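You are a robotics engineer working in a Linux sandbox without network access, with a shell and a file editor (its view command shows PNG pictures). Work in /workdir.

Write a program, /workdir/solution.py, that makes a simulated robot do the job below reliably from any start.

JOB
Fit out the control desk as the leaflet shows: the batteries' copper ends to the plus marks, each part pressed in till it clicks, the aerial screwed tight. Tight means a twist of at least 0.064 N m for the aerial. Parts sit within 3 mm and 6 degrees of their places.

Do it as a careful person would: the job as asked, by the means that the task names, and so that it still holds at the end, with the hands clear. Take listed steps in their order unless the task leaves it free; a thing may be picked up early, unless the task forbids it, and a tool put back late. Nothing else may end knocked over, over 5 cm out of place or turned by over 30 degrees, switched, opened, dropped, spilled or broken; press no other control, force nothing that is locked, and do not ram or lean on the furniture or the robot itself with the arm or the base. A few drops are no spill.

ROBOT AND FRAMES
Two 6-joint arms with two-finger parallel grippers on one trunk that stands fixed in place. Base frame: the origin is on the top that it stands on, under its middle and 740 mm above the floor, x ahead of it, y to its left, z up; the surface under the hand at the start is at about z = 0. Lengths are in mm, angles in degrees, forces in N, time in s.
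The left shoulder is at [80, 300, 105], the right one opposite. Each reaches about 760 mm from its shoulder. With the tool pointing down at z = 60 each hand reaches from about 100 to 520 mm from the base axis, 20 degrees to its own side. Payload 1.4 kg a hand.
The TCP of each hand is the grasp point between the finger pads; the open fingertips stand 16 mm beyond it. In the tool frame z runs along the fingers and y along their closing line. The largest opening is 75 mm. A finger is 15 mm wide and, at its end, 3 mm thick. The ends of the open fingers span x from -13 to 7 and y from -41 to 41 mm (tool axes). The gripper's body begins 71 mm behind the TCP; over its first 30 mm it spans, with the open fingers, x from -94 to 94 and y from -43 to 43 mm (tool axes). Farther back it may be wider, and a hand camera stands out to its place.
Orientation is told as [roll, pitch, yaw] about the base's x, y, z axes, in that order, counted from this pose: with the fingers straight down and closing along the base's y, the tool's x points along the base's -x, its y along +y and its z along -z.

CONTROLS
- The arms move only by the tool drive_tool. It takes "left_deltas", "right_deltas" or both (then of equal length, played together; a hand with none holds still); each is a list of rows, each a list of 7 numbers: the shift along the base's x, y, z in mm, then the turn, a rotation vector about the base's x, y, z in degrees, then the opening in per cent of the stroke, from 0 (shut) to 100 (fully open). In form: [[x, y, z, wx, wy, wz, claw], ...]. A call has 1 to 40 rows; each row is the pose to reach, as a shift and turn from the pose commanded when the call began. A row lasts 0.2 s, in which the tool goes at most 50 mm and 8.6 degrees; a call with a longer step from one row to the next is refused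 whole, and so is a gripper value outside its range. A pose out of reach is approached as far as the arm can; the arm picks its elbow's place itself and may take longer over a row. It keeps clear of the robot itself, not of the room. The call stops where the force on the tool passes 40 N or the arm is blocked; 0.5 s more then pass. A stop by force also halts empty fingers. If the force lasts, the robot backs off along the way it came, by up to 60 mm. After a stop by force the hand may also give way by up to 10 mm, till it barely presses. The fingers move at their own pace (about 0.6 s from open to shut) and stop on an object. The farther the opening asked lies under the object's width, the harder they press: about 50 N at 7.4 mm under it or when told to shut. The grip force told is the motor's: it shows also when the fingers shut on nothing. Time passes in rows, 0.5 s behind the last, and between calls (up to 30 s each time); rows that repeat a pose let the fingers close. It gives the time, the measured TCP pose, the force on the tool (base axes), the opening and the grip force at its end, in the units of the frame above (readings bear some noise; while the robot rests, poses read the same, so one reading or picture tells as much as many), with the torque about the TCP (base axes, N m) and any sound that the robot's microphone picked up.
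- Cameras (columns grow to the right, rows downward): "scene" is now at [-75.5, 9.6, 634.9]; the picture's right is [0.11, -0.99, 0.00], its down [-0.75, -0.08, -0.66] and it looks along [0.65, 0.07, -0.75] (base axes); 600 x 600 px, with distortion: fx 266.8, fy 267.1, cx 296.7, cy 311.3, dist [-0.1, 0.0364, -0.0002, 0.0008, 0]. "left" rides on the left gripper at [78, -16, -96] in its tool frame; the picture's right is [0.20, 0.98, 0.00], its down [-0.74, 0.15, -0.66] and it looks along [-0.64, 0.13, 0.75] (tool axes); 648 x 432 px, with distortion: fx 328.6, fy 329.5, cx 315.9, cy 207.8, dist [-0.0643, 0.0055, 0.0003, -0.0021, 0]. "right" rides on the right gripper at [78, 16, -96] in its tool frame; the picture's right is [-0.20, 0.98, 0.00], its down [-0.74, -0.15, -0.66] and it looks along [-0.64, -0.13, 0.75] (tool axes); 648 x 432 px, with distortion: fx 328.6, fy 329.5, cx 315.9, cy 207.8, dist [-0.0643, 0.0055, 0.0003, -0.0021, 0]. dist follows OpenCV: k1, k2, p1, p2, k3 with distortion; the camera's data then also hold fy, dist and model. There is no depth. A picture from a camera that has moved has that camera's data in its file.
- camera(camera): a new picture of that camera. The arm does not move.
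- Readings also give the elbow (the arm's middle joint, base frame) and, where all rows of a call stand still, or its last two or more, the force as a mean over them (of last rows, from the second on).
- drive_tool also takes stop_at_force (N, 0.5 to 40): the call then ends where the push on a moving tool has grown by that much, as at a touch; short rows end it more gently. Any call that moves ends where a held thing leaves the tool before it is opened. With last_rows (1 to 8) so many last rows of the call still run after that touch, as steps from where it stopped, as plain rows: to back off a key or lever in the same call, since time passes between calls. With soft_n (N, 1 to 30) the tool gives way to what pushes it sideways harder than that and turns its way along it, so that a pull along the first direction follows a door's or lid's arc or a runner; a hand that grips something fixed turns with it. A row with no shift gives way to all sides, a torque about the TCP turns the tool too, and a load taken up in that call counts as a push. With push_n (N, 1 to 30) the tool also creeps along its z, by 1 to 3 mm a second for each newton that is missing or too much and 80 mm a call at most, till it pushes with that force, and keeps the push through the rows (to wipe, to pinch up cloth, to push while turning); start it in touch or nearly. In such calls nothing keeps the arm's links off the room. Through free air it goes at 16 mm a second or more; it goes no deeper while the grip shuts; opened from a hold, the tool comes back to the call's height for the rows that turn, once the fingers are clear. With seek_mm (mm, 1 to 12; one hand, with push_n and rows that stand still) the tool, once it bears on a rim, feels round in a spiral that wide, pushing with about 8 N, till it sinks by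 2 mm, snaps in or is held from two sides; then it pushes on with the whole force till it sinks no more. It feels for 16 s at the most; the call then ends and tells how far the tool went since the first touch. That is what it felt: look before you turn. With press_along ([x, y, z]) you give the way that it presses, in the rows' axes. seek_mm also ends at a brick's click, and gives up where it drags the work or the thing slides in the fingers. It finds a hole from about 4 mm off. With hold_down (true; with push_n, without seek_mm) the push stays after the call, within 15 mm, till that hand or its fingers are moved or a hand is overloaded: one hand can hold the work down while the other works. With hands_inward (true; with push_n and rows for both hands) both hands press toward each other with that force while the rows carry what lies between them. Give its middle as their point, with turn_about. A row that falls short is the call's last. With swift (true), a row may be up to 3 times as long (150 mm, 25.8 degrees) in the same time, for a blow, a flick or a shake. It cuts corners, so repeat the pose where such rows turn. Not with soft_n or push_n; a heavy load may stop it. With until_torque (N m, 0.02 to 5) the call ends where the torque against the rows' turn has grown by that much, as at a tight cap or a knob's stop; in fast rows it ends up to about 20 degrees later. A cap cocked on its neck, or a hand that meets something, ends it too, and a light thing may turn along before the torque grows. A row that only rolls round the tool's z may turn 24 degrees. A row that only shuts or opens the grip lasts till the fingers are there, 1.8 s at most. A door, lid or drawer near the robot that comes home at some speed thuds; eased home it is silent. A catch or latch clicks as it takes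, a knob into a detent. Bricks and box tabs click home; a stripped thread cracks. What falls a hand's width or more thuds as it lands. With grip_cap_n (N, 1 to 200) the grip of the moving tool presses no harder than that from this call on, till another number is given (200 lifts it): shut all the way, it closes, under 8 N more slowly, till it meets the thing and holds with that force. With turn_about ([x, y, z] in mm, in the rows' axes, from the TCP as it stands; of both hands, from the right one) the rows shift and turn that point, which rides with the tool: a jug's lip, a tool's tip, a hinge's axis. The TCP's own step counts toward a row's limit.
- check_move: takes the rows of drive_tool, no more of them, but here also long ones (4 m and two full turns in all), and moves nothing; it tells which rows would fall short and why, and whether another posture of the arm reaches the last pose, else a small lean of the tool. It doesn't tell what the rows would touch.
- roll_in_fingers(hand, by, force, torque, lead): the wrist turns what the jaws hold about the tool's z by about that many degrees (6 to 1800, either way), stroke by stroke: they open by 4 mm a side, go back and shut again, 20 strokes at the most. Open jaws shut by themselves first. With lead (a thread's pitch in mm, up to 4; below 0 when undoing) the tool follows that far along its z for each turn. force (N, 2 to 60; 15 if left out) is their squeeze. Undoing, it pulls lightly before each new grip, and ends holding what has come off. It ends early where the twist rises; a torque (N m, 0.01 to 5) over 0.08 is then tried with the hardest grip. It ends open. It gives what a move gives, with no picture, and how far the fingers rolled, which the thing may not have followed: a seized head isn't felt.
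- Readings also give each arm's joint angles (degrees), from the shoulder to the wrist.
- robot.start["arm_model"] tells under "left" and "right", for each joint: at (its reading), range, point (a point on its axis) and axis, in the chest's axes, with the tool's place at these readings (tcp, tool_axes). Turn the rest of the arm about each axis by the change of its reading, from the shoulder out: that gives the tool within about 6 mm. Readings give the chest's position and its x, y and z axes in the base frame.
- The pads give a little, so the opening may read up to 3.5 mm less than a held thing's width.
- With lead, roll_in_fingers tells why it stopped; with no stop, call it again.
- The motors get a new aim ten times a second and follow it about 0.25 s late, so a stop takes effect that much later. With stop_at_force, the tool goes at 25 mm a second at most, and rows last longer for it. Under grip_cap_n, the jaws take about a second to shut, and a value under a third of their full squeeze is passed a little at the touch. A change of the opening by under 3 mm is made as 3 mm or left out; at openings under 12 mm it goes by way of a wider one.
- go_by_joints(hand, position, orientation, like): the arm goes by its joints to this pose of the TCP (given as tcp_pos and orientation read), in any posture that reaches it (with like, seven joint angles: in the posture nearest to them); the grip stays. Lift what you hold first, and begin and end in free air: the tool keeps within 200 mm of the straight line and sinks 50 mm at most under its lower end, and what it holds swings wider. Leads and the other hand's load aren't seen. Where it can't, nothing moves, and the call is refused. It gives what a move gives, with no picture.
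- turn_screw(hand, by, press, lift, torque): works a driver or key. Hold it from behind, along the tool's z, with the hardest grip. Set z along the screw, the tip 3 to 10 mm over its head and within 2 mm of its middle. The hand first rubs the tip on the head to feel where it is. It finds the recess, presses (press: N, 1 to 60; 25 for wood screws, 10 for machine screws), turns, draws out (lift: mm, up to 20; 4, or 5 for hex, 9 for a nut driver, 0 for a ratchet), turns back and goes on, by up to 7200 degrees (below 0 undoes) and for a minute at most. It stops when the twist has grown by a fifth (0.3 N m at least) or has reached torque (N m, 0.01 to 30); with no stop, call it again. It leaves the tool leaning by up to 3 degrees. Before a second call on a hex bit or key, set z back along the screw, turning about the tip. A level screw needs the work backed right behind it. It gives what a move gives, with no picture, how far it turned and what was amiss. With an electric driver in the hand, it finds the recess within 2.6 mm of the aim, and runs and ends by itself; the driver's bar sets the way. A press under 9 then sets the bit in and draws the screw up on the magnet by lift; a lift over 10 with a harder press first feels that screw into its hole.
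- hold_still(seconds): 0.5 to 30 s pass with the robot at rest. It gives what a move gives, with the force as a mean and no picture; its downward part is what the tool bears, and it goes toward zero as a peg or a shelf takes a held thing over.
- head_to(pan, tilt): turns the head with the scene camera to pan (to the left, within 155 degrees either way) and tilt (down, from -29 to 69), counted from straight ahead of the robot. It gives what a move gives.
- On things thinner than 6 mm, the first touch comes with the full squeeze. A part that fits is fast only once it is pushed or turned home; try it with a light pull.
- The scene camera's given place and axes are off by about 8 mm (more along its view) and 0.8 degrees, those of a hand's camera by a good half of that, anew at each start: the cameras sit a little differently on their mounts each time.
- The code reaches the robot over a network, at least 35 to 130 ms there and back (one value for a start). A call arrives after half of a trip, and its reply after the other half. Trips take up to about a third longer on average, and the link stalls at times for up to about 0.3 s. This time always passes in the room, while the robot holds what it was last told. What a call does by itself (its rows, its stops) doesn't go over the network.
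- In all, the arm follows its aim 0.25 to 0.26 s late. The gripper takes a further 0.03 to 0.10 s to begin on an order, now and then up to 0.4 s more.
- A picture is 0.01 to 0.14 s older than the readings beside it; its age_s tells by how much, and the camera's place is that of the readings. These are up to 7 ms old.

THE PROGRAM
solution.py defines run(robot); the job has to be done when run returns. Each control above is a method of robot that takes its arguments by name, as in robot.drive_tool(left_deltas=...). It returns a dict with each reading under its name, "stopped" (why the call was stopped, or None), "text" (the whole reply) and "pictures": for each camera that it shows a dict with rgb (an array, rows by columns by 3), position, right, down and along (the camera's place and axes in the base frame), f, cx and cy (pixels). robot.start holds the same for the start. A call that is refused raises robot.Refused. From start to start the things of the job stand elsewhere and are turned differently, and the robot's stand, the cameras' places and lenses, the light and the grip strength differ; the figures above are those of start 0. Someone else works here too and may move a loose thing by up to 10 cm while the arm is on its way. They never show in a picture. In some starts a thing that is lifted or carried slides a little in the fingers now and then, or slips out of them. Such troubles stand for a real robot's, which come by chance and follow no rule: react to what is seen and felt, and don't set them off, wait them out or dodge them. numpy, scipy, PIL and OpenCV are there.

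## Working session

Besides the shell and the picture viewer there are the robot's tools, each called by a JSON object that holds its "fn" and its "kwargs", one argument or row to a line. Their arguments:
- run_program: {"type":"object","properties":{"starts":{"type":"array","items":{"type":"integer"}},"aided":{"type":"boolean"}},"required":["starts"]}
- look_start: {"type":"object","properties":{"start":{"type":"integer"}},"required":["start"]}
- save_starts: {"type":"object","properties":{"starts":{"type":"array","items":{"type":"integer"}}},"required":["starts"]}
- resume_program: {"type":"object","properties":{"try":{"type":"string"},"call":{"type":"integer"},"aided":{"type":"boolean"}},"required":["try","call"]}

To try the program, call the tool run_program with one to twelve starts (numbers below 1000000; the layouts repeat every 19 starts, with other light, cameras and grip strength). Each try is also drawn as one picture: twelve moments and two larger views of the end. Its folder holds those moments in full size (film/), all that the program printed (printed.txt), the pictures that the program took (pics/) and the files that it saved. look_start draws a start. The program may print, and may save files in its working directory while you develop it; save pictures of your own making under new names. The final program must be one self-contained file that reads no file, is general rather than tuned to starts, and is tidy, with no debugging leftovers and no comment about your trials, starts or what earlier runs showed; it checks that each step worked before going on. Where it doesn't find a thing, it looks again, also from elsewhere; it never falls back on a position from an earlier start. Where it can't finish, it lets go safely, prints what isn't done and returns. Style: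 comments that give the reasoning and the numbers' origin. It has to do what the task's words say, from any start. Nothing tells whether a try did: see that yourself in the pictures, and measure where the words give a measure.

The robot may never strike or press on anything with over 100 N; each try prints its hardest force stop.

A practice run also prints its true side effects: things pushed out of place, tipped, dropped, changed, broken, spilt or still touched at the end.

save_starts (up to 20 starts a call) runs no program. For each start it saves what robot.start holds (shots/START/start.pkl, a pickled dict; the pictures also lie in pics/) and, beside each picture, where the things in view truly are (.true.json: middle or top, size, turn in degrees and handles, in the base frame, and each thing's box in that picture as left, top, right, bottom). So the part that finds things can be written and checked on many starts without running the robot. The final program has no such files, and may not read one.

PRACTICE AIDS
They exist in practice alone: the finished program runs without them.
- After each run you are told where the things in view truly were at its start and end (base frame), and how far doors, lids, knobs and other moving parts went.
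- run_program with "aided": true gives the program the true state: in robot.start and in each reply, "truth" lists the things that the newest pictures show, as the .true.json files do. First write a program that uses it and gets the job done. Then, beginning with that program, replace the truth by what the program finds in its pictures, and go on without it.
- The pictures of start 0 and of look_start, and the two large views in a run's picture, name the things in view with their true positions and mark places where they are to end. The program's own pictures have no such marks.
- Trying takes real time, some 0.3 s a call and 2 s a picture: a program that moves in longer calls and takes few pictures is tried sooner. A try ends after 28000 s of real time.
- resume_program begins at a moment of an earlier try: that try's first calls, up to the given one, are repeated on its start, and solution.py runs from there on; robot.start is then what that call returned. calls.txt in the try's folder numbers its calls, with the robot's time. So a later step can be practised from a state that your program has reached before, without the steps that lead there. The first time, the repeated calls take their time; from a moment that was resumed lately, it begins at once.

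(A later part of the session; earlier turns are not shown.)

```bash
cd /workdir && ls -la . src dev && wc -l src/*
```

```text
.:
total 152
drwxr-xr-x  9 agent agent   4096 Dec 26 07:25 .
drwxr-xr-x 22 root  root    4096 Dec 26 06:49 ..
drwxr-xr-x  3 agent agent   4096 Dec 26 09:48 dev
drwxr-xr-x  2 agent agent   4096 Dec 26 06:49 pics
drwxr-xr-x 31 agent agent   4096 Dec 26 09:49 runs
drwxr-xr-x 21 agent agent   4096 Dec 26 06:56 shots
-rw-r--r--  1 agent agent 114111 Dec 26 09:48 solution.py
drwxr-xr-x  2 agent agent   4096 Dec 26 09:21 src
drwxr-xr-x  3 agent agent   4096 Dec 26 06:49 start0
drwxr-xr-x  2 agent agent   4096 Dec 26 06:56 v

dev:
total 844
drwxr-xr-x 3 agent agent   4096 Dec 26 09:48 .
drwxr-xr-x 9 agent agent   4096 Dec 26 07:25 ..
-rw-r--r-- 1 agent agent   1094 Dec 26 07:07 C0.pkl
-rw-r--r-- 1 agent agent   2783 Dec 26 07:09 C1.pkl
-rw-r--r-- 1 agent agent   2998 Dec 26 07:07 ba0.py
-rw-r--r-- 1 agent agent   4796 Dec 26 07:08 ba1.py
-rw-r--r-- 1 agent agent   4381 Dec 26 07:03 base0.py
-rw-r--r-- 1 agent agent    594 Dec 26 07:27 build.py
-rw-r--r-- 1 agent agent   2727 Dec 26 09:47 data.py
-rw-r--r-- 1 agent agent   1916 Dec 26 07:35 devtools.py
-rw-r--r-- 1 agent agent   4208 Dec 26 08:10 exp1.py
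-rw-r--r-- 1 agent agent   2437 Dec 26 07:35 exp2.py
-rw-r--r-- 1 agent agent   1603 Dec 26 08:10 exp3.py
-rw-r--r-- 1 agent agent   1348 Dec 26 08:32 exp4.py
-rw-r--r-- 1 agent agent   1271 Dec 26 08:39 exp5.py
-rw-r--r-- 1 agent agent   1331 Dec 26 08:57 exp6.py
-rw-r--r-- 1 agent agent   1246 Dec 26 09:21 exp7.py
-rw-r--r-- 1 agent agent   2589 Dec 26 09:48 exp8.py
-rw-r--r-- 1 agent agent   1365 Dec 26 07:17 fg.py
-rw-r--r-- 1 agent agent   4178 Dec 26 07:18 fg2.py
-rw-r--r-- 1 agent agent     10 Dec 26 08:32 flag.py
-rw-r--r-- 1 agent agent  43256 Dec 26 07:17 kc.pkl
-rw-r--r-- 1 agent agent    871 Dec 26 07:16 kc.py
-rw-r--r-- 1 agent agent    772 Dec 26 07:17 kc2.py
-rw-r--r-- 1 agent agent   1292 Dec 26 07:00 kin0.py
-rw-r--r-- 1 agent agent    291 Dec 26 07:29 layouts.py
-rwxr-xr-x 1 agent agent    245 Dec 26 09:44 lg.sh
-rw-r--r-- 1 agent agent 109602 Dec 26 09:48 lib.py
-rw-r--r-- 1 agent agent   1408 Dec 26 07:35 mock.py
-rw-r--r-- 1 agent agent    655 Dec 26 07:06 mont.py
-rw-r--r-- 1 agent agent   1546 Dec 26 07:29 plan_view.py
-rw-r--r-- 1 agent agent  89649 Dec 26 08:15 probe.pkl
-rw-r--r-- 1 agent agent 349124 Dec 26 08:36 probe2.pkl
-rw-r--r-- 1 agent agent    449 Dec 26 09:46 pv.py
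-rwxr-xr-x 1 agent agent    187 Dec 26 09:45 seg.sh
-rw-r--r-- 1 agent agent   3624 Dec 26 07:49 shape_aerial.pkl
-rw-r--r-- 1 agent agent   2024 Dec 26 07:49 shape_arming.pkl
-rw-r--r-- 1 agent agent   1731 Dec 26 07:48 shape_battery.pkl
-rw-r--r-- 1 agent agent   3650 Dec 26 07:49 shape_cover.pkl
-rw-r--r-- 1 agent agent   2004 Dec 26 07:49 shape_joystick.pkl
-rw-r--r-- 1 agent agent   3645 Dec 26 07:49 shape_radio.pkl
-rw-r--r-- 1 agent agent   1780 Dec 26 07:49 shape_trim.pkl
-rw-r--r-- 1 agent agent   5892 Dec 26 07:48 shapefit.py
drwxr-xr-x 2 agent agent   4096 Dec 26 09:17 src_v1
-rw-r--r-- 1 agent agent    204 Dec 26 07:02 t1.py
-rw-r--r-- 1 agent agent   1460 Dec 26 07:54 t10.py
-rw-r--r-- 1 agent agent    929 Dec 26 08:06 t11.py
-rw-r--r-- 1 agent agent   1638 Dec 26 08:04 t12.py
-rw-r--r-- 1 agent agent   1945 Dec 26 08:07 t13.py
-rw-r--r-- 1 agent agent   1362 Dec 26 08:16 t14.py
-rw-r--r-- 1 agent agent   1740 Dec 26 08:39 t15.py
-rw-r--r-- 1 agent agent   1144 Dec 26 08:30 t16.py
-rw-r--r-- 1 agent agent   1341 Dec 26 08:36 t17.py
-rw-r--r-- 1 agent agent    360 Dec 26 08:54 t18.py
-rw-r--r-- 1 agent agent    589 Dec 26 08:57 t19.py
-rw-r--r-- 1 agent agent    382 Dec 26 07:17 t2.py
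-rw-r--r-- 1 agent agent    671 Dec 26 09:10 t20.py
-rw-r--r-- 1 agent agent    754 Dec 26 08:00 t3.py
-rw-r--r-- 1 agent agent   1409 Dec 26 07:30 t4.py
-rw-r--r-- 1 agent agent   1477 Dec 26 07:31 t5.py
-rw-r--r-- 1 agent agent    868 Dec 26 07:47 t6.py
-rw-r--r-- 1 agent agent   3686 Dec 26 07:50 t7.py
-rw-r--r-- 1 agent agent   2898 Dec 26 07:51 t8.py
-rw-r--r-- 1 agent agent   1355 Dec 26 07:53 t9.py

src:
total 140
drwxr-xr-x 2 agent agent  4096 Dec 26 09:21 .
drwxr-xr-x 9 agent agent  4096 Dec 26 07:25 ..
-rw-r--r-- 1 agent agent  5644 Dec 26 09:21 10_geometry.py
-rw-r--r-- 1 agent agent  6476 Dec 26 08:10 20_shapes.py
-rw-r--r-- 1 agent agent  1700 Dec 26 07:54 25_colours.py
-rw-r--r-- 1 agent agent 10883 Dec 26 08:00 30_vision.py
-rw-r--r-- 1 agent agent  3738 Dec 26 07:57 40_hand.py
-rw-r--r-- 1 agent agent  7688 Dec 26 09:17 45_desk.py
-rw-r--r-- 1 agent agent  2919 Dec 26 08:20 46_room.py
-rw-r--r-- 1 agent agent  7013 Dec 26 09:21 47_parts.py
-rw-r--r-- 1 agent agent  9635 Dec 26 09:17 48_finding.py
-rw-r--r-- 1 agent agent  4147 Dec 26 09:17 50_space.py
-rw-r--r-- 1 agent agent  7914 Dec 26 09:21 55_arm.py
-rw-r--r-- 1 agent agent  7888 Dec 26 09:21 60_bench.py
-rw-r--r-- 1 agent agent 10019 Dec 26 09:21 65_planning.py
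-rw-r--r-- 1 agent agent  8968 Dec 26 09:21 70_surveying.py
-rw-r--r-- 1 agent agent  7905 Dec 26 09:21 75_handling.py
-rw-r--r-- 1 agent agent  7065 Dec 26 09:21 78_fitting.py
   160 src/10_geometry.py
   138 src/20_shapes.py
    31 src/25_colours.py
   210 src/30_vision.py
    77 src/40_hand.py
   152 src/45_desk.py
    56 src/46_room.py
   128 src/47_parts.py
   188 src/48_finding.py
    75 src/50_space.py
   173 src/55_arm.py
   162 src/60_bench.py
   179 src/65_planning.py
   159 src/70_surveying.py
   143 src/75_handling.py
   136 src/78_fitting.py
  2167 total
```

```bash
cd /workdir && cat src/00* src/10* 2>/dev/null | head -400
```

```text
import itertools
from contextlib import contextmanager, suppress
from functools import cached_property

import cv2
import numpy as np
from scipy.spatial import ConvexHull
from scipy.spatial.transform import Rotation

cv2.setNumThreads(1)

# ---------------------------------------------------------------------------
# Poses (4 x 4 matrices, mm and degrees; most helpers take stacks of them)
# ---------------------------------------------------------------------------

UP = np.array([0.0, 0.0, 1.0])


def shift(x=0.0, y=0.0, z=0.0):
    x, y, z = np.broadcast_arrays(x, y, z)
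    pose = np.tile(np.eye(4), x.shape + (1, 1))
    pose[..., :3, 3] = np.stack([x, y, z], -1)
    return pose


def _turn(angle, i, j):
    angle = np.radians(np.asarray(angle, float))
    pose = np.tile(np.eye(4), angle.shape + (1, 1))
    pose[..., i, i] = pose[..., j, j] = np.cos(angle)
    pose[..., j, i] = np.sin(angle)
    pose[..., i, j] = -np.sin(angle)
    return pose


def rot_x(angle):
    return _turn(angle, 1, 2)


def rot_y(angle):
    return _turn(angle, 2, 0)


def rot_z(angle):
    return _turn(angle, 0, 1)


def inverse(pose):
    out = np.zeros_like(pose)
    out[..., :3, :3] = np.swapaxes(pose[..., :3, :3], -1, -2)
    out[..., :3, 3] = -np.einsum("...ij,...j->...i", out[..., :3, :3], pose[..., :3, 3])
    out[..., 3, 3] = 1.0
    return out


def apply(pose, points):
    """Points (n, 3) carried by a pose, or by each pose of a stack."""
    return np.asarray(points, float) @ np.swapaxes(pose[..., :3, :3], -1, -2) + pose[..., None, :3, 3]


def nudged(pose, step):
    """The pose shifted by step[:3] and turned about its own origin by the rotation vector step[3:]."""
    out = pose.copy()
    out[:3, :3] = Rotation.from_rotvec(step[3:], degrees=True).as_matrix() @ pose[:3, :3]
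    out[:3, 3] += step[:3]
    return out


def gap(start, end):
    """The step that nudges start onto end."""
    turn = Rotation.from_matrix(end[:3, :3] @ start[:3, :3].T).as_rotvec(degrees=True)
    return np.r_[end[:3, 3] - start[:3, 3], turn]


def apart(a, b):
    """Distance and angle between two poses."""
    step = gap(a, b)
    return norm(step[:3]), norm(step[3:])


def norm(vectors):
    return np.sqrt(np.einsum("...i,...i", vectors, vectors))


def unit(vectors):
    return vectors / (norm(vectors)[..., None] + 1e-12)


def heading(vector):
    return np.degrees(np.arctan2(vector[1], vector[0]))


def level(pose, z):
    """The pose set level at this height."""
    return shift(*pose[:2, 3], z) @ rot_z(heading(pose[:2, 0]))


def angle_between(a, b):
    return np.degrees(np.arccos(np.clip(np.sum(unit(a) * unit(b), -1), -1, 1)))


def grid(*axes):
    """All combinations of the given values, one array an axis."""
    return [a.ravel() for a in np.meshgrid(*axes, indexing="ij")]


# ---------------------------------------------------------------------------
# Arm kinematics. The lengths are those of robot.start["arm_model"]. The joints
# are counted alike for both arms: base yaw, shoulder, elbow, wrist pitch, wrist
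# yaw, roll, with all but the elbow at zero when the tool points straight ahead.
# ---------------------------------------------------------------------------

SIDE = {"left": 1, "right": -1}
BASE = {hand: np.array([60.0, 300.0 * side, 0.0]) for hand, side in SIDE.items()}
SHOULDER = (20.0, 105.0)
UPPER_ARM = 264.0
FOREARM = (245.0, 60.0)
WRIST = 74.0
TOOL_OFFSET = (44.0, 0.0, 166.3)  # the TCP lies 44 mm beside the roll axis
JOINT_MIN = np.array([-148.0, -88.0, 2.0, -88.0, -88.0, -118.0])
JOINT_MAX = np.array([148.0, 118.0, 175.0, 88.0, 88.0, 118.0])
TOOL_DOWN = rot_y(180)  # the tool's axes at orientation [0, 0, 0]


def link_frames(hand, q):
    """Frames at the shoulder, the elbow, the two wrist joints and the TCP."""
    q = np.moveaxis(np.asarray(q, float), -1, 0)
    shoulder = shift(*BASE[hand]) @ rot_z(q[0]) @ shift(SHOULDER[0], 0, SHOULDER[1]) @ rot_y(q[1])
    elbow = shoulder @ shift(z=UPPER_ARM) @ rot_y(q[2] - 90)
    pitch = elbow @ shift(FOREARM[0], 0, FOREARM[1]) @ rot_y(q[3])
    yaw = pitch @ shift(WRIST) @ rot_z(q[4])
    return shoulder, elbow, pitch, yaw, yaw @ rot_x(q[5]) @ rot_y(90) @ shift(*TOOL_OFFSET)


def forward(hand, q):
    return link_frames(hand, q)[-1]


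def solve(hand, pose):
    """Joint angles (elbow up) for a tool pose; NaN where the arm is too short."""
    wrist = pose[..., :3, 3] - pose[..., :3, :3] @ TOOL_OFFSET - BASE[hand]
    swing = np.degrees(np.arctan2(wrist[..., 1], wrist[..., 0]))
    local = rot_z(-swing) @ pose @ rot_y(-90)
    yaw = np.degrees(np.arcsin(np.clip(local[..., 1, 0], -1, 1)))
    pitch = np.degrees(np.arctan2(-local[..., 2, 0], local[..., 0, 0]))
    rest = rot_z(-yaw) @ rot_y(-pitch) @ local
    roll = np.degrees(np.arctan2(rest[..., 2, 1], rest[..., 1, 1]))
    out = norm(wrist[..., :2]) - WRIST * np.cos(np.radians(pitch)) - SHOULDER[0]
    high = wrist[..., 2] + WRIST * np.sin(np.radians(pitch)) - SHOULDER[1]
    span = np.hypot(out, high)
    cosine = (UPPER_ARM**2 + span**2 - np.hypot(*FOREARM) ** 2) / (2 * UPPER_ARM * span)
    lean = np.pi / 2 - np.arctan2(high, out) - np.arccos(np.where(abs(cosine) <= 1, cosine, np.nan))
    slope = np.degrees(np.arctan2(FOREARM[1], FOREARM[0])
                       - np.arctan2(high - UPPER_ARM * np.cos(lean), out - UPPER_ARM * np.sin(lean)))
    lean = np.degrees(lean)
    return np.stack([swing, lean, slope - lean + 90, pitch - slope, yaw, roll], -1)


def joint_room(q):
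    """Degrees left to the nearest joint stop; negative where the pose can't be reached."""
    return np.nan_to_num(np.minimum(q - JOINT_MIN, JOINT_MAX - q).min(-1), nan=-99.0)
```

```bash
cd /workdir && cat src/20* src/25* src/30* src/40*
```

```text
# ---------------------------------------------------------------------------
# Shapes: everything that is looked for is a union of convex, one-coloured solids
# ---------------------------------------------------------------------------


class Solid:
    """The convex hull of some corners, with points sampled along its edges."""

    def __init__(self, corners, colour, spacing=2.0):
        self.corners, self.colour = np.array(corners, float), colour
        hull = ConvexHull(self.corners)
        self.planes = np.unique(hull.equations.round(5), axis=0)
        samples = []
        for face, neighbours in enumerate(hull.neighbors):
            for opposite, other in enumerate(neighbours):
                normals = hull.equations[[face, other], :3]
                if other > face and normals[0] @ normals[1] < 0.9999:
                    a, b = self.corners[np.delete(hull.simplices[face], opposite)]
                    count = max(1, round(norm(b - a) / spacing))
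                    samples += [(a + (b - a) * (k + 0.5) / count, unit(b - a), *normals) for k in range(count)]
        self.samples = np.array(samples)  # point, direction, the two faces' normals

    def crossing(self, origins, directions, skin):
        """Where each ray enters and leaves the solid, grown by skin (enters > leaves: a miss)."""
        height = origins @ self.planes[:, :3].T + self.planes[:, 3] - skin
        rate = directions @ self.planes[:, :3].T
        at = -height / np.where(abs(rate) < 1e-9, 1e-9, rate)
        inward = rate <= -1e-9
        return np.where(inward, at, -np.inf).max(1), np.where(inward, np.inf, at).min(1)


def block(x, y, z, colour):
    return Solid(list(itertools.product(x, y, z)), colour)


def lathed(profile, colour, centre=(0.0, 0.0), sides=24):
    """A convex solid turned about a vertical axis from (height, radius) pairs."""
    angles = np.arange(sides) * 2 * np.pi / sides
    return Solid([(centre[0] + r * np.cos(a), centre[1] + r * np.sin(a), z) for z, r in profile for a in angles], colour)


def hidden_by(solids, pose, points, eye, skin):
    """Which points the solids hide from the eye."""
    back = inverse(pose)
    points, eye = apply(back, points), apply(back, [eye])
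    hidden = np.zeros(len(points), bool)
    for solid in solids:
        enters, leaves = solid.crossing(points, eye - points, skin)
        hidden |= (enters < leaves) & (leaves > 0) & (enters < 1)
    return hidden


class Edges:
    """Edge points of a model, in its own frame, as seen from one place.

    outward points from the side that has the named colour to the side that hasn't.
    """

    def __init__(self, points, along, outward, colours):
        self.points, self.along, self.outward = points, along, outward
        self.colours = np.broadcast_to(colours, len(points))

    def __getitem__(self, chosen):
        return Edges(self.points[chosen], self.along[chosen], self.outward[chosen], self.colours[chosen])

    @staticmethod
    def joined(parts):
        return Edges(*[np.concatenate([getattr(p, name) for p in parts])
                       for name in ("points", "along", "outward", "colours")])

    @staticmethod
    def line(a, b, outward, colour, spacing, margin=0.0):
        a, b = np.array(a, float), np.array(b, float)
        a, b = a + unit(b - a) * margin, b - unit(b - a) * margin
        count = max(1, round(norm(b - a) / spacing))
        points = a + np.outer((np.arange(count) + 0.5) / count, b - a)
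        return Edges(points, np.tile(unit(b - a), (count, 1)), np.tile(np.array(outward, float), (count, 1)), colour)

    @staticmethod
    def rectangle(centre, half, colour, spacing, margin=1.5):
        corners = np.array(centre) + np.array([[-1, -1, 0], [1, -1, 0], [1, 1, 0], [-1, 1, 0]]) * [*half, 0]
        return Edges.joined([Edges.line(a, b, np.cross(unit(b - a), UP), colour, spacing, margin)
                             for a, b in zip(corners, np.roll(corners, -1, 0))])

    @staticmethod
    def circle(centre, radius, colour, count):
        outward = rot_z(np.arange(count) * 360 / count)[:, :3, 0]
        return Edges(np.array(centre) + radius * outward, np.cross(UP, outward), outward, colour)


def chamfered(x, y, z, foot, head, colour):
    """A block whose lower and upper edges are cut back by foot and head."""
    levels = ((z[0], foot), (z[0] + foot, 0), (z[1] - head, 0), (z[1], head))
    return Solid([(a, b, height) for height, cut in levels for a in (x[0] + cut, x[1] - cut) for b in (y[0] + cut, y[1] - cut)], colour)


class Shape:
    """Solids that move as one. With creases, the sharp edges inside its outline count too."""

    def __init__(self, solids, creases=False):
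        self.solids, self.creases = solids, creases
        self.corners = np.concatenate([solid.corners for solid in solids])

    def edges(self, eye):
        found = []
        for solid in self.solids:
            points, along, first, second = np.swapaxes(solid.samples, 0, 1)
            facing = [np.sum(normals * (eye - points), 1) > 0 for normals in (first, second)]
            rim = facing[0] != facing[1]
            crease = facing[0] & facing[1] & (np.sum(first * second, 1) < 0.5) & self.creases
            edges = Edges(points, along, first + second, np.where(rim, solid.colour, "any"))[rim | crease]
            for other in self.solids:
                if other is not solid:
                    # An edge doesn't show behind another solid, nor (unless shaded) before one of its own colour.
                    enters, leaves = other.crossing(edges.points, unit(eye - edges.points), -0.05)
                    blends = other.colour == solid.colour
                    if self.creases and blends:
                        edges.colours = np.where(enters < leaves, "any", edges.colours)
                    edges = edges[(enters > leaves) | (leaves < 0.3) & (self.creases or not blends)]
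            found.append(edges)
        return Edges.joined(found)


def box(pose, x, y, z):
    """A box from its extents in the frame of the pose: (pose of its middle, half sizes)."""
    low, high = np.array([x, y, z], float).T
    return pose @ shift(*(low + high) / 2), (high - low) / 2


def drum(pose, radius, z):
    """A round box about the z axis of the pose: (pose of its middle, [radius, half height])."""
    return pose @ shift(z=(z[0] + z[1]) / 2), np.array([radius, (z[1] - z[0]) / 2])


def placed(pose, boxes):
    return [(pose @ where, half) for where, half in boxes]


# ---------------------------------------------------------------------------
# Colours, after a white balance on the desk's top. Hue is what glints and shadows
# change least, so most colours are a band of hue and a least saturation.
# ---------------------------------------------------------------------------

COLOURS = {  # middle hue, half width, saturation from which it begins to count, and counts fully
    "copper": (27, 9, 0.42, 0.58), "orange": (20, 10, 0.30, 0.48), "gold": (46, 9, 0.36, 0.48),
    "red": (356, 13, 0.25, 0.45), "green": (135, 35, 0.18, 0.35), "blue": (222, 18, 0.36, 0.50),
    "mat": (213, 25, 0.10, 0.18)}


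def neutralising(pixels):
    """The gains that make these pixels' middle colour grey."""
    logs = np.log(pixels.reshape(-1, 3) + 4.0)
    return np.exp(np.median(logs[:, 1:2] - logs, 0))


def likeness(rgb, colour):
    """0..1: how much white-balanced pixels look like one of the things' colours."""
    hsv = cv2.cvtColor(np.ascontiguousarray(rgb, np.float32).reshape(1, -1, 3), cv2.COLOR_RGB2HSV)
    hue, saturation, value = np.moveaxis(hsv.reshape(rgb.shape), -1, 0)
    if colour == "dark":
        return ramp(value, 0.52, 0.30) * ramp(saturation, 0.50, 0.30)
    if colour == "pale":
        return ramp(saturation, 0.24, 0.14) * ramp(value, 0.45, 0.6)
    if colour == "slate":  # the cover: the mat's hue at about half its saturation, or a glint
        return ramp(saturation, 0.28, 0.20) * ramp(rgb[..., 2] - rgb[..., 0], -0.03, 0.03) * ramp(value, 0.25, 0.40)
    middle, half, faint, full = COLOURS[colour]
    return ramp(abs((hue - middle + 180) % 360 - 180), half + 5, half - 2) * ramp(saturation, faint, full) * ramp(value, 0.06, 0.14)


# ---------------------------------------------------------------------------
# Pictures, and fitting a model's edges to them
# ---------------------------------------------------------------------------


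class View:
    """One picture with its lens, the camera's best known pose and what is known to block it."""

    def __init__(self, picture, pose=None, balance=(1.0, 1.0, 1.0)):
        self.picture = picture
        self.told = np.eye(4)
        self.told[:3] = np.array([picture[k] for k in ("right", "down", "along", "position")]).T
        self.told[:3, :3] = Rotation.from_matrix(self.told[:3, :3]).as_matrix()
        self.pose = self.told if pose is None else pose
        self.balance = np.array(balance, np.float32)
        self.size = np.array(picture["rgb"].shape[1::-1])
        self.focal = np.array([picture["f"], picture.get("fy", picture["f"])])
        self.centre = np.array([picture["cx"], picture["cy"]])
        self.distortion = np.array(picture.get("dist", np.zeros(5)), float)
        self.blocked = np.zeros(self.size[::-1], np.uint8)  # pixels covered by the hand
        self.blockers = []  # (solids, pose) of other things in the way
        self.likenesses = {}

    @property
    def eye(self):
        return self.pose[:3, 3]

    @cached_property
    def rgb(self):
        """White-balanced, slightly smoothed against grain, and scaled so that the picture's light parts are 1."""
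        rgb = cv2.GaussianBlur(self.picture["rgb"].astype(np.float32), (0, 0), 0.7) * self.balance
        return rgb / np.float32(np.percentile(rgb[::8, ::8].max(2), 80))

    def like(self, colour):
        if colour not in self.likenesses:
            self.likenesses[colour] = likeness(self.rgb, colour)
        return self.likenesses[colour]

    def project(self, points):
        local = (points - self.eye) @ self.pose[:3, :3]
        depth = np.maximum(local[..., 2], 1.0)
        x, y = local[..., 0] / depth, local[..., 1] / depth
        k1, k2, p1, p2, k3 = self.distortion
        r = np.minimum(x * x + y * y, 3.0)  # the polynomial only holds a little way past the corners
        radial = 1 + r * (k1 + r * (k2 + r * k3))
        return np.stack([x * radial + 2 * p1 * x * y + p2 * (r + 2 * x * x),
                         y * radial + 2 * p2 * x * y + p1 * (r + 2 * y * y)], -1) * self.focal + self.centre

    def rays(self, pixels):
        lens = np.array([[self.focal[0], 0, self.centre[0]], [0, self.focal[1], self.centre[1]], [0, 0, 1]])
        flat = cv2.undistortPoints(np.array(pixels, float).reshape(-1, 1, 2), lens, self.distortion)[:, 0]
        return unit(np.c_[flat, np.ones(len(flat))] @ self.pose[:3, :3].T)

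    def on_plane(self, pixels, z):
        """Where the pixels' rays meet the level plane at height z."""
        rays = self.rays(pixels)
        return self.eye + rays * ((z - self.eye[2]) / np.minimum(rays[:, 2], -1e-3))[:, None]

    def lookup(self, image, pixels):
        """The image's values at the nearest pixels."""
        index = np.clip(pixels + 0.5, 0, self.size - 1).astype(np.intp)
        return image[index[..., 1], index[..., 0]]

    def shows(self, pixels):
        """Which pixels lie in the picture and aren't covered by the hand."""
        return ((pixels > 3) & (pixels < self.size - 4)).all(-1) & (self.lookup(self.blocked, pixels) == 0)

    def sees(self, points):
        """Which points are in the picture with nothing known in the way."""
        shown = self.shows(self.project(points))
        for solids, where in self.blockers:
            shown[shown] = ~hidden_by(solids, where, points[shown], self.eye, 0.0)
        return shown

    def cover(self, solids, pose, margin):
        """Marks the solids' outline, grown by margin pixels, as blocked."""
        mask = np.zeros_like(self.blocked)
        for solid in solids:
            outline = self.project(apply(pose, np.r_[solid.corners, solid.samples[::4, 0]]))
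            cv2.fillConvexPoly(mask, cv2.convexHull(np.clip(outline, -2000, 2000).round().astype(np.int32)), 1)
        self.blocked |= cv2.dilate(mask, np.ones((2 * margin + 1,) * 2, np.uint8))

    def edges_of(self, model, pose):
        """The model's edges that should show here: world points, pixels, outward normals and colours."""
        edges = model.edges(apply(inverse(pose), [self.eye])[0])
        points = apply(pose, edges.points)
        pixels = self.project(points)
        along = self.project(apply(pose, edges.points + 0.1 * edges.along)) - pixels
        outward = self.project(apply(pose, edges.points + 0.1 * edges.outward)) - pixels
        normals = unit(along[:, ::-1] * [1, -1])
        normals *= np.where(np.sum(normals * outward, 1) < 0, -1, 1)[:, None]
        shown = self.sees(points)
        return points[shown], pixels[shown], normals[shown], edges.colours[shown]

    def nearest_edges(self, pixels, normals, colours, reach):
        """Along each normal, the offset in pixels to the likeliest edge within reach, and how clear it is."""
        offsets = np.arange(-reach - 2.0, reach + 2.01, 0.5)
        line = pixels[:, None] + normals[:, None] * offsets[:, None]
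        sideways = (normals[:, ::-1] * [1, -1])[:, None]
        profile = sum(cv2.remap(self.rgb, (line + k * sideways).astype(np.float32), None, cv2.INTER_LINEAR,
                                borderMode=cv2.BORDER_REPLICATE) for k in (-1.2, 0, 1.2)) / 3
        change = norm(profile[:, 5:-3] - profile[:, 3:-5])
        contrast = change / np.sqrt(profile[:, 4:-4].mean(2) + 0.05)
        offsets, rank = offsets[4:-4], np.sqrt(contrast)
        for colour in set(colours):
            chosen = colours == colour
            rank[chosen] *= edge_likeness(profile[chosen, :-8], profile[chosen, 8:], colour)
        peak = (change[:, 1:-1] >= change[:, :-2]) & (change[:, 1:-1] >= change[:, 2:])
        best = 1 + np.argmax(rank[:, 1:-1] * peak * np.exp(-0.7 * (offsets[1:-1] / reach) ** 2), 1)
        row = np.arange(len(best))
        a, b, c = change[row, best - 1], change[row, best], change[row, best + 1]
        found = offsets[best] + np.clip(0.25 * (a - c) / np.minimum(a - 2 * b + c, -1e-6), -0.25, 0.25)
        clear = ramp(rank[row, best], 0.10, 0.20) * peak[row, best - 1]
        return found, clear * self.shows(pixels + normals * found[:, None])


def ramp(value, zero, one):
    return np.clip((value - zero) / (one - zero), 0, 1)


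def edge_likeness(inside, outside, colour):
    """How well the colours on the two sides of an edge suit the rim of a thing of this colour."""
    if colour in ("any", "slate"):
        return 1.0
    if colour == "darker":
        return 0.3 + 0.7 * (outside.sum(-1) > inside.sum(-1))
    if colour == "dark":
        return 0.3 + 0.7 * (outside.max(-1) > inside.max(-1)) * ramp(inside.max(-1), 0.8, 0.45)
    own, other = likeness(inside, colour), likeness(outside, colour)
    return 0.3 + 0.7 * ramp(own - other, 0.0, 0.5)


class Fit:
    """A fitted pose, the share and the number of its edge points that were found, and its certainty."""

    def __init__(self, pose, share=0.0, count=0.0, information=None):
        self.pose, self.share, self.count, self.information = pose, share, count, information
        self.score, self.view = share, None


EDGE_NOISE = 0.8  # px; more than the scatter, as neighbouring edge points err alike


def fit(model, pose, views, spread, reaches=(6, 3, 2), prior=None):
    """Moves the model until its edges lie on the pictures' edges (robust Gauss-Newton).

    spread: how far the pose may stray from the prior (the starting pose if left out), either
    six standard deviations (shift, turn; base axes) or an information matrix.
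    """
    prior = pose if prior is None else prior
    trust = np.diag(1.0 / np.square(spread)) if np.ndim(spread) == 1 else spread
    result = Fit(pose)
    for reach in reaches:
        slopes, misses, weights = [], [], []
        for view in views:
            points, pixels, normals, colours = view.edges_of(model, pose)
            if len(points) == 0:
                continue
            found, clear = view.nearest_edges(pixels, normals, colours, reach)
            slope = np.stack([np.sum((view.project(points + 0.1 * axis) - pixels) * normals, 1) / 0.1
                              for axis in np.eye(3)], 1)
            slopes.append(np.c_[slope, np.radians(np.cross(points - pose[:3, 3], slope))])
            misses.append(found)
            weights.append(clear)
        if not slopes:
            return Fit(pose)
        slopes, misses, clear = np.concatenate(slopes), np.concatenate(misses), np.concatenate(weights)
        step, pull = np.zeros(6), trust @ gap(pose, prior)
        for scale in np.array([1.0, 0.6, 0.4, 0.25, 0.25]) * reach:
            weights = clear / (1 + ((misses - slopes @ step) / scale) ** 2) ** 2 / EDGE_NOISE**2
            information = slopes.T @ (slopes * weights[:, None])
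            step = np.linalg.solve(information + trust, slopes.T @ (weights * misses) + pull)
        pose = nudged(pose, step)
        count = np.sum(clear * ramp(abs(misses - slopes @ step), 1.2, 0.6))
        result = Fit(pose, count / len(clear), count, information)
    return result


def edge_field(view, blur):
    """At each pixel a vector across the edge there, of nearly unit length where the edge is clear."""
    grey = cv2.GaussianBlur(np.sqrt(view.rgb.mean(2)), (0, 0), blur)
    slope = np.dstack([cv2.Sobel(grey, -1, 1, 0), cv2.Sobel(grey, -1, 0, 1)])
    return slope / (norm(slope)[..., None] + 0.08 / blur)


def edge_scores(view, field, pixels, normals):
    """For stacks of edge pixels: how strongly the picture has edges there that run the same way."""
    return (np.sum(view.lookup(field, pixels) * normals, -1) ** 2 * view.shows(pixels)).sum(-1)


def match_plan(view, image, frame, extent, template, yaws):
    """Slides a template (weights as a function of x and y) over the image as seen from straight above.

    frame: the level plane that is searched; extent: the ranges of its x and y. Gives the best pose and its score.
    """
    step = 4.0
    x, y = np.meshgrid(*[np.arange(*span, step) for span in extent], indexing="ij")
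    points = apply(frame, np.c_[x.ravel(), y.ravel(), np.zeros(x.size)])
    plan = (view.lookup(image, view.project(points)) * view.sees(points)).reshape(x.shape).astype(np.float32)
    reach = np.arange(-(len(x) // 2), len(x) // 2 + 1) * step
    around = np.c_[(*grid(reach, reach), np.zeros(len(reach) ** 2))]
    found = []
    for yaw in yaws:
        weights = template(apply(rot_z(-yaw), around)[:, :2]).reshape(len(reach), -1).astype(np.float32)
        match = cv2.filter2D(plan, -1, weights / weights.clip(0).sum(), borderType=cv2.BORDER_CONSTANT)
        found.append((match.max(), x.flat[match.argmax()], y.flat[match.argmax()], yaw))
    score, x, y, yaw = max(found)
    return frame @ shift(x, y) @ rot_z(yaw), score


# ---------------------------------------------------------------------------
# The hand as its own camera sees it (tool frame; the right hand is the left's mirror image)
# ---------------------------------------------------------------------------

OPEN = 75.0
TIP = 16.0  # the fingertips lie this far beyond the TCP
FRONT = 6.4  # x of the fingers' flat side, which faces the camera

# A finger's outline as (x, distance from its pad, z), triangulated from pictures at several openings.
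FINGER_OUTER = [(FRONT, 2.7, TIP), (FRONT, 7.6, -11.9), (FRONT, 23.7, -50.4)]
FINGER_BACK = [(-4.2, 0.0, TIP), (-19.4, 0.0, -1.7), (-68.3, 3.6, -55.0)]


def nominal_mount(hand):
    """The hand camera's pose in the tool frame, as the robot reports it."""
    side = SIDE[hand]
    mount = shift(78.2, -16.3 * side, -96.5)
    axes = [[0.2029 * side, 0.9792, 0.0], [-0.7386, 0.153 * side, -0.6568], [-0.6428, 0.1331 * side, 0.7544]]
    mount[:3, :3] = Rotation.from_matrix(np.transpose(axes)).as_matrix()
    return mount


def finger_points(points, side, width):
    return (np.array(points, float) + [0, width / 2, 0]) * [1, side, 1]


class FingerOutline:
    """The open fingers' outline: it tells how the camera really sits on its mount."""

    def __init__(self, hand, width):
        lines = []
        for side in (-1, 1):
            outer, back = finger_points(FINGER_OUTER, side, width), finger_points(FINGER_BACK, side, width)
            for a, b, outward, part in ((outer[0], outer[1], [0, side, 0], 0.8), (outer[1], outer[2], [0, side, 0], 0.85),
                                        (back[0], back[1], [-1, 0, 1], 0.9), (back[1], back[2], [-1, 0, 1], 0.6)):
                lines.append(Edges.line(a + 0.12 * (b - a), a + part * (b - a), outward, "darker", 2.0))
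            tip = finger_points([(FRONT, 0, TIP)], side, width)[0]
            if side == SIDE[hand]:  # only the finger farther from the camera shows its tip's end
                lines.append(Edges.line(tip, back[0], [0, 0, 1], "darker", 1.2, 2.0))
        self.outline = Edges.joined(lines)

    def edges(self, eye):
        return self.outline


FINGER_SOLIDS = {
    side: [Solid(finger_points(corners, side, 0.0), "dark", 8.0) for corners in (
        [(FRONT, 0, TIP), (FRONT, 0, -12), *FINGER_OUTER[:2], *FINGER_BACK[:2], (-4.2, 2.7, TIP), (-28, 0, -12), (-28, 7.6, -12)],
        [(FRONT, 0, -12), (-28, 0, -12), (-28, 7.6, -12), *FINGER_OUTER[1:], (FRONT, 0, -70), (FRONT, 26, -62),
         (FRONT, 26, -70), (-70, 0, -55), (-70, 24, -55)])]
    for side in (-1, 1)}
HAND_RAIL = [block((-40, 7), (-66, 66), (-72, -59), "dark")]


def cover_hand(view, tool, width):
    for side, solids in FINGER_SOLIDS.items():
        view.cover(solids, tool @ shift(y=side * width / 2), 3)
    view.cover(HAND_RAIL, tool, 3)


def find_mount(hand, pictures):
    """The camera's true pose on the hand, from pictures with open fingers.

    Averaging them blurs the backgrounds away and leaves the fingers sharp.
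    """
    view = View(dict(pictures[0], rgb=np.mean([p["rgb"] for p in pictures], 0)), nominal_mount(hand))
    model = FingerOutline(hand, OPEN)
    # Mounts are off by some 4 mm (more along the view) and 0.5 degrees.
    across, along = np.arange(-12, 12.1, 1.2), np.arange(-18, 18.1, 3.0)
    steps = np.stack(grid(across, across, along), 1) @ view.pose[:3, :3].T
    points, _, normals, _ = view.edges_of(model, np.eye(4))
    scores = edge_scores(view, edge_field(view, 2.0), view.project(points + steps[:, None]), normals)
    fits = [fit(model, shift(*steps[k]), [view], [8, 8, 8, 0.2, 0.2, 0.2], (5, 3, 2, 2)) for k in np.argsort(-scores)[:6]]
    best = max(fits, key=lambda f: f.share)
    return inverse(best.pose) @ view.pose, best.share
```

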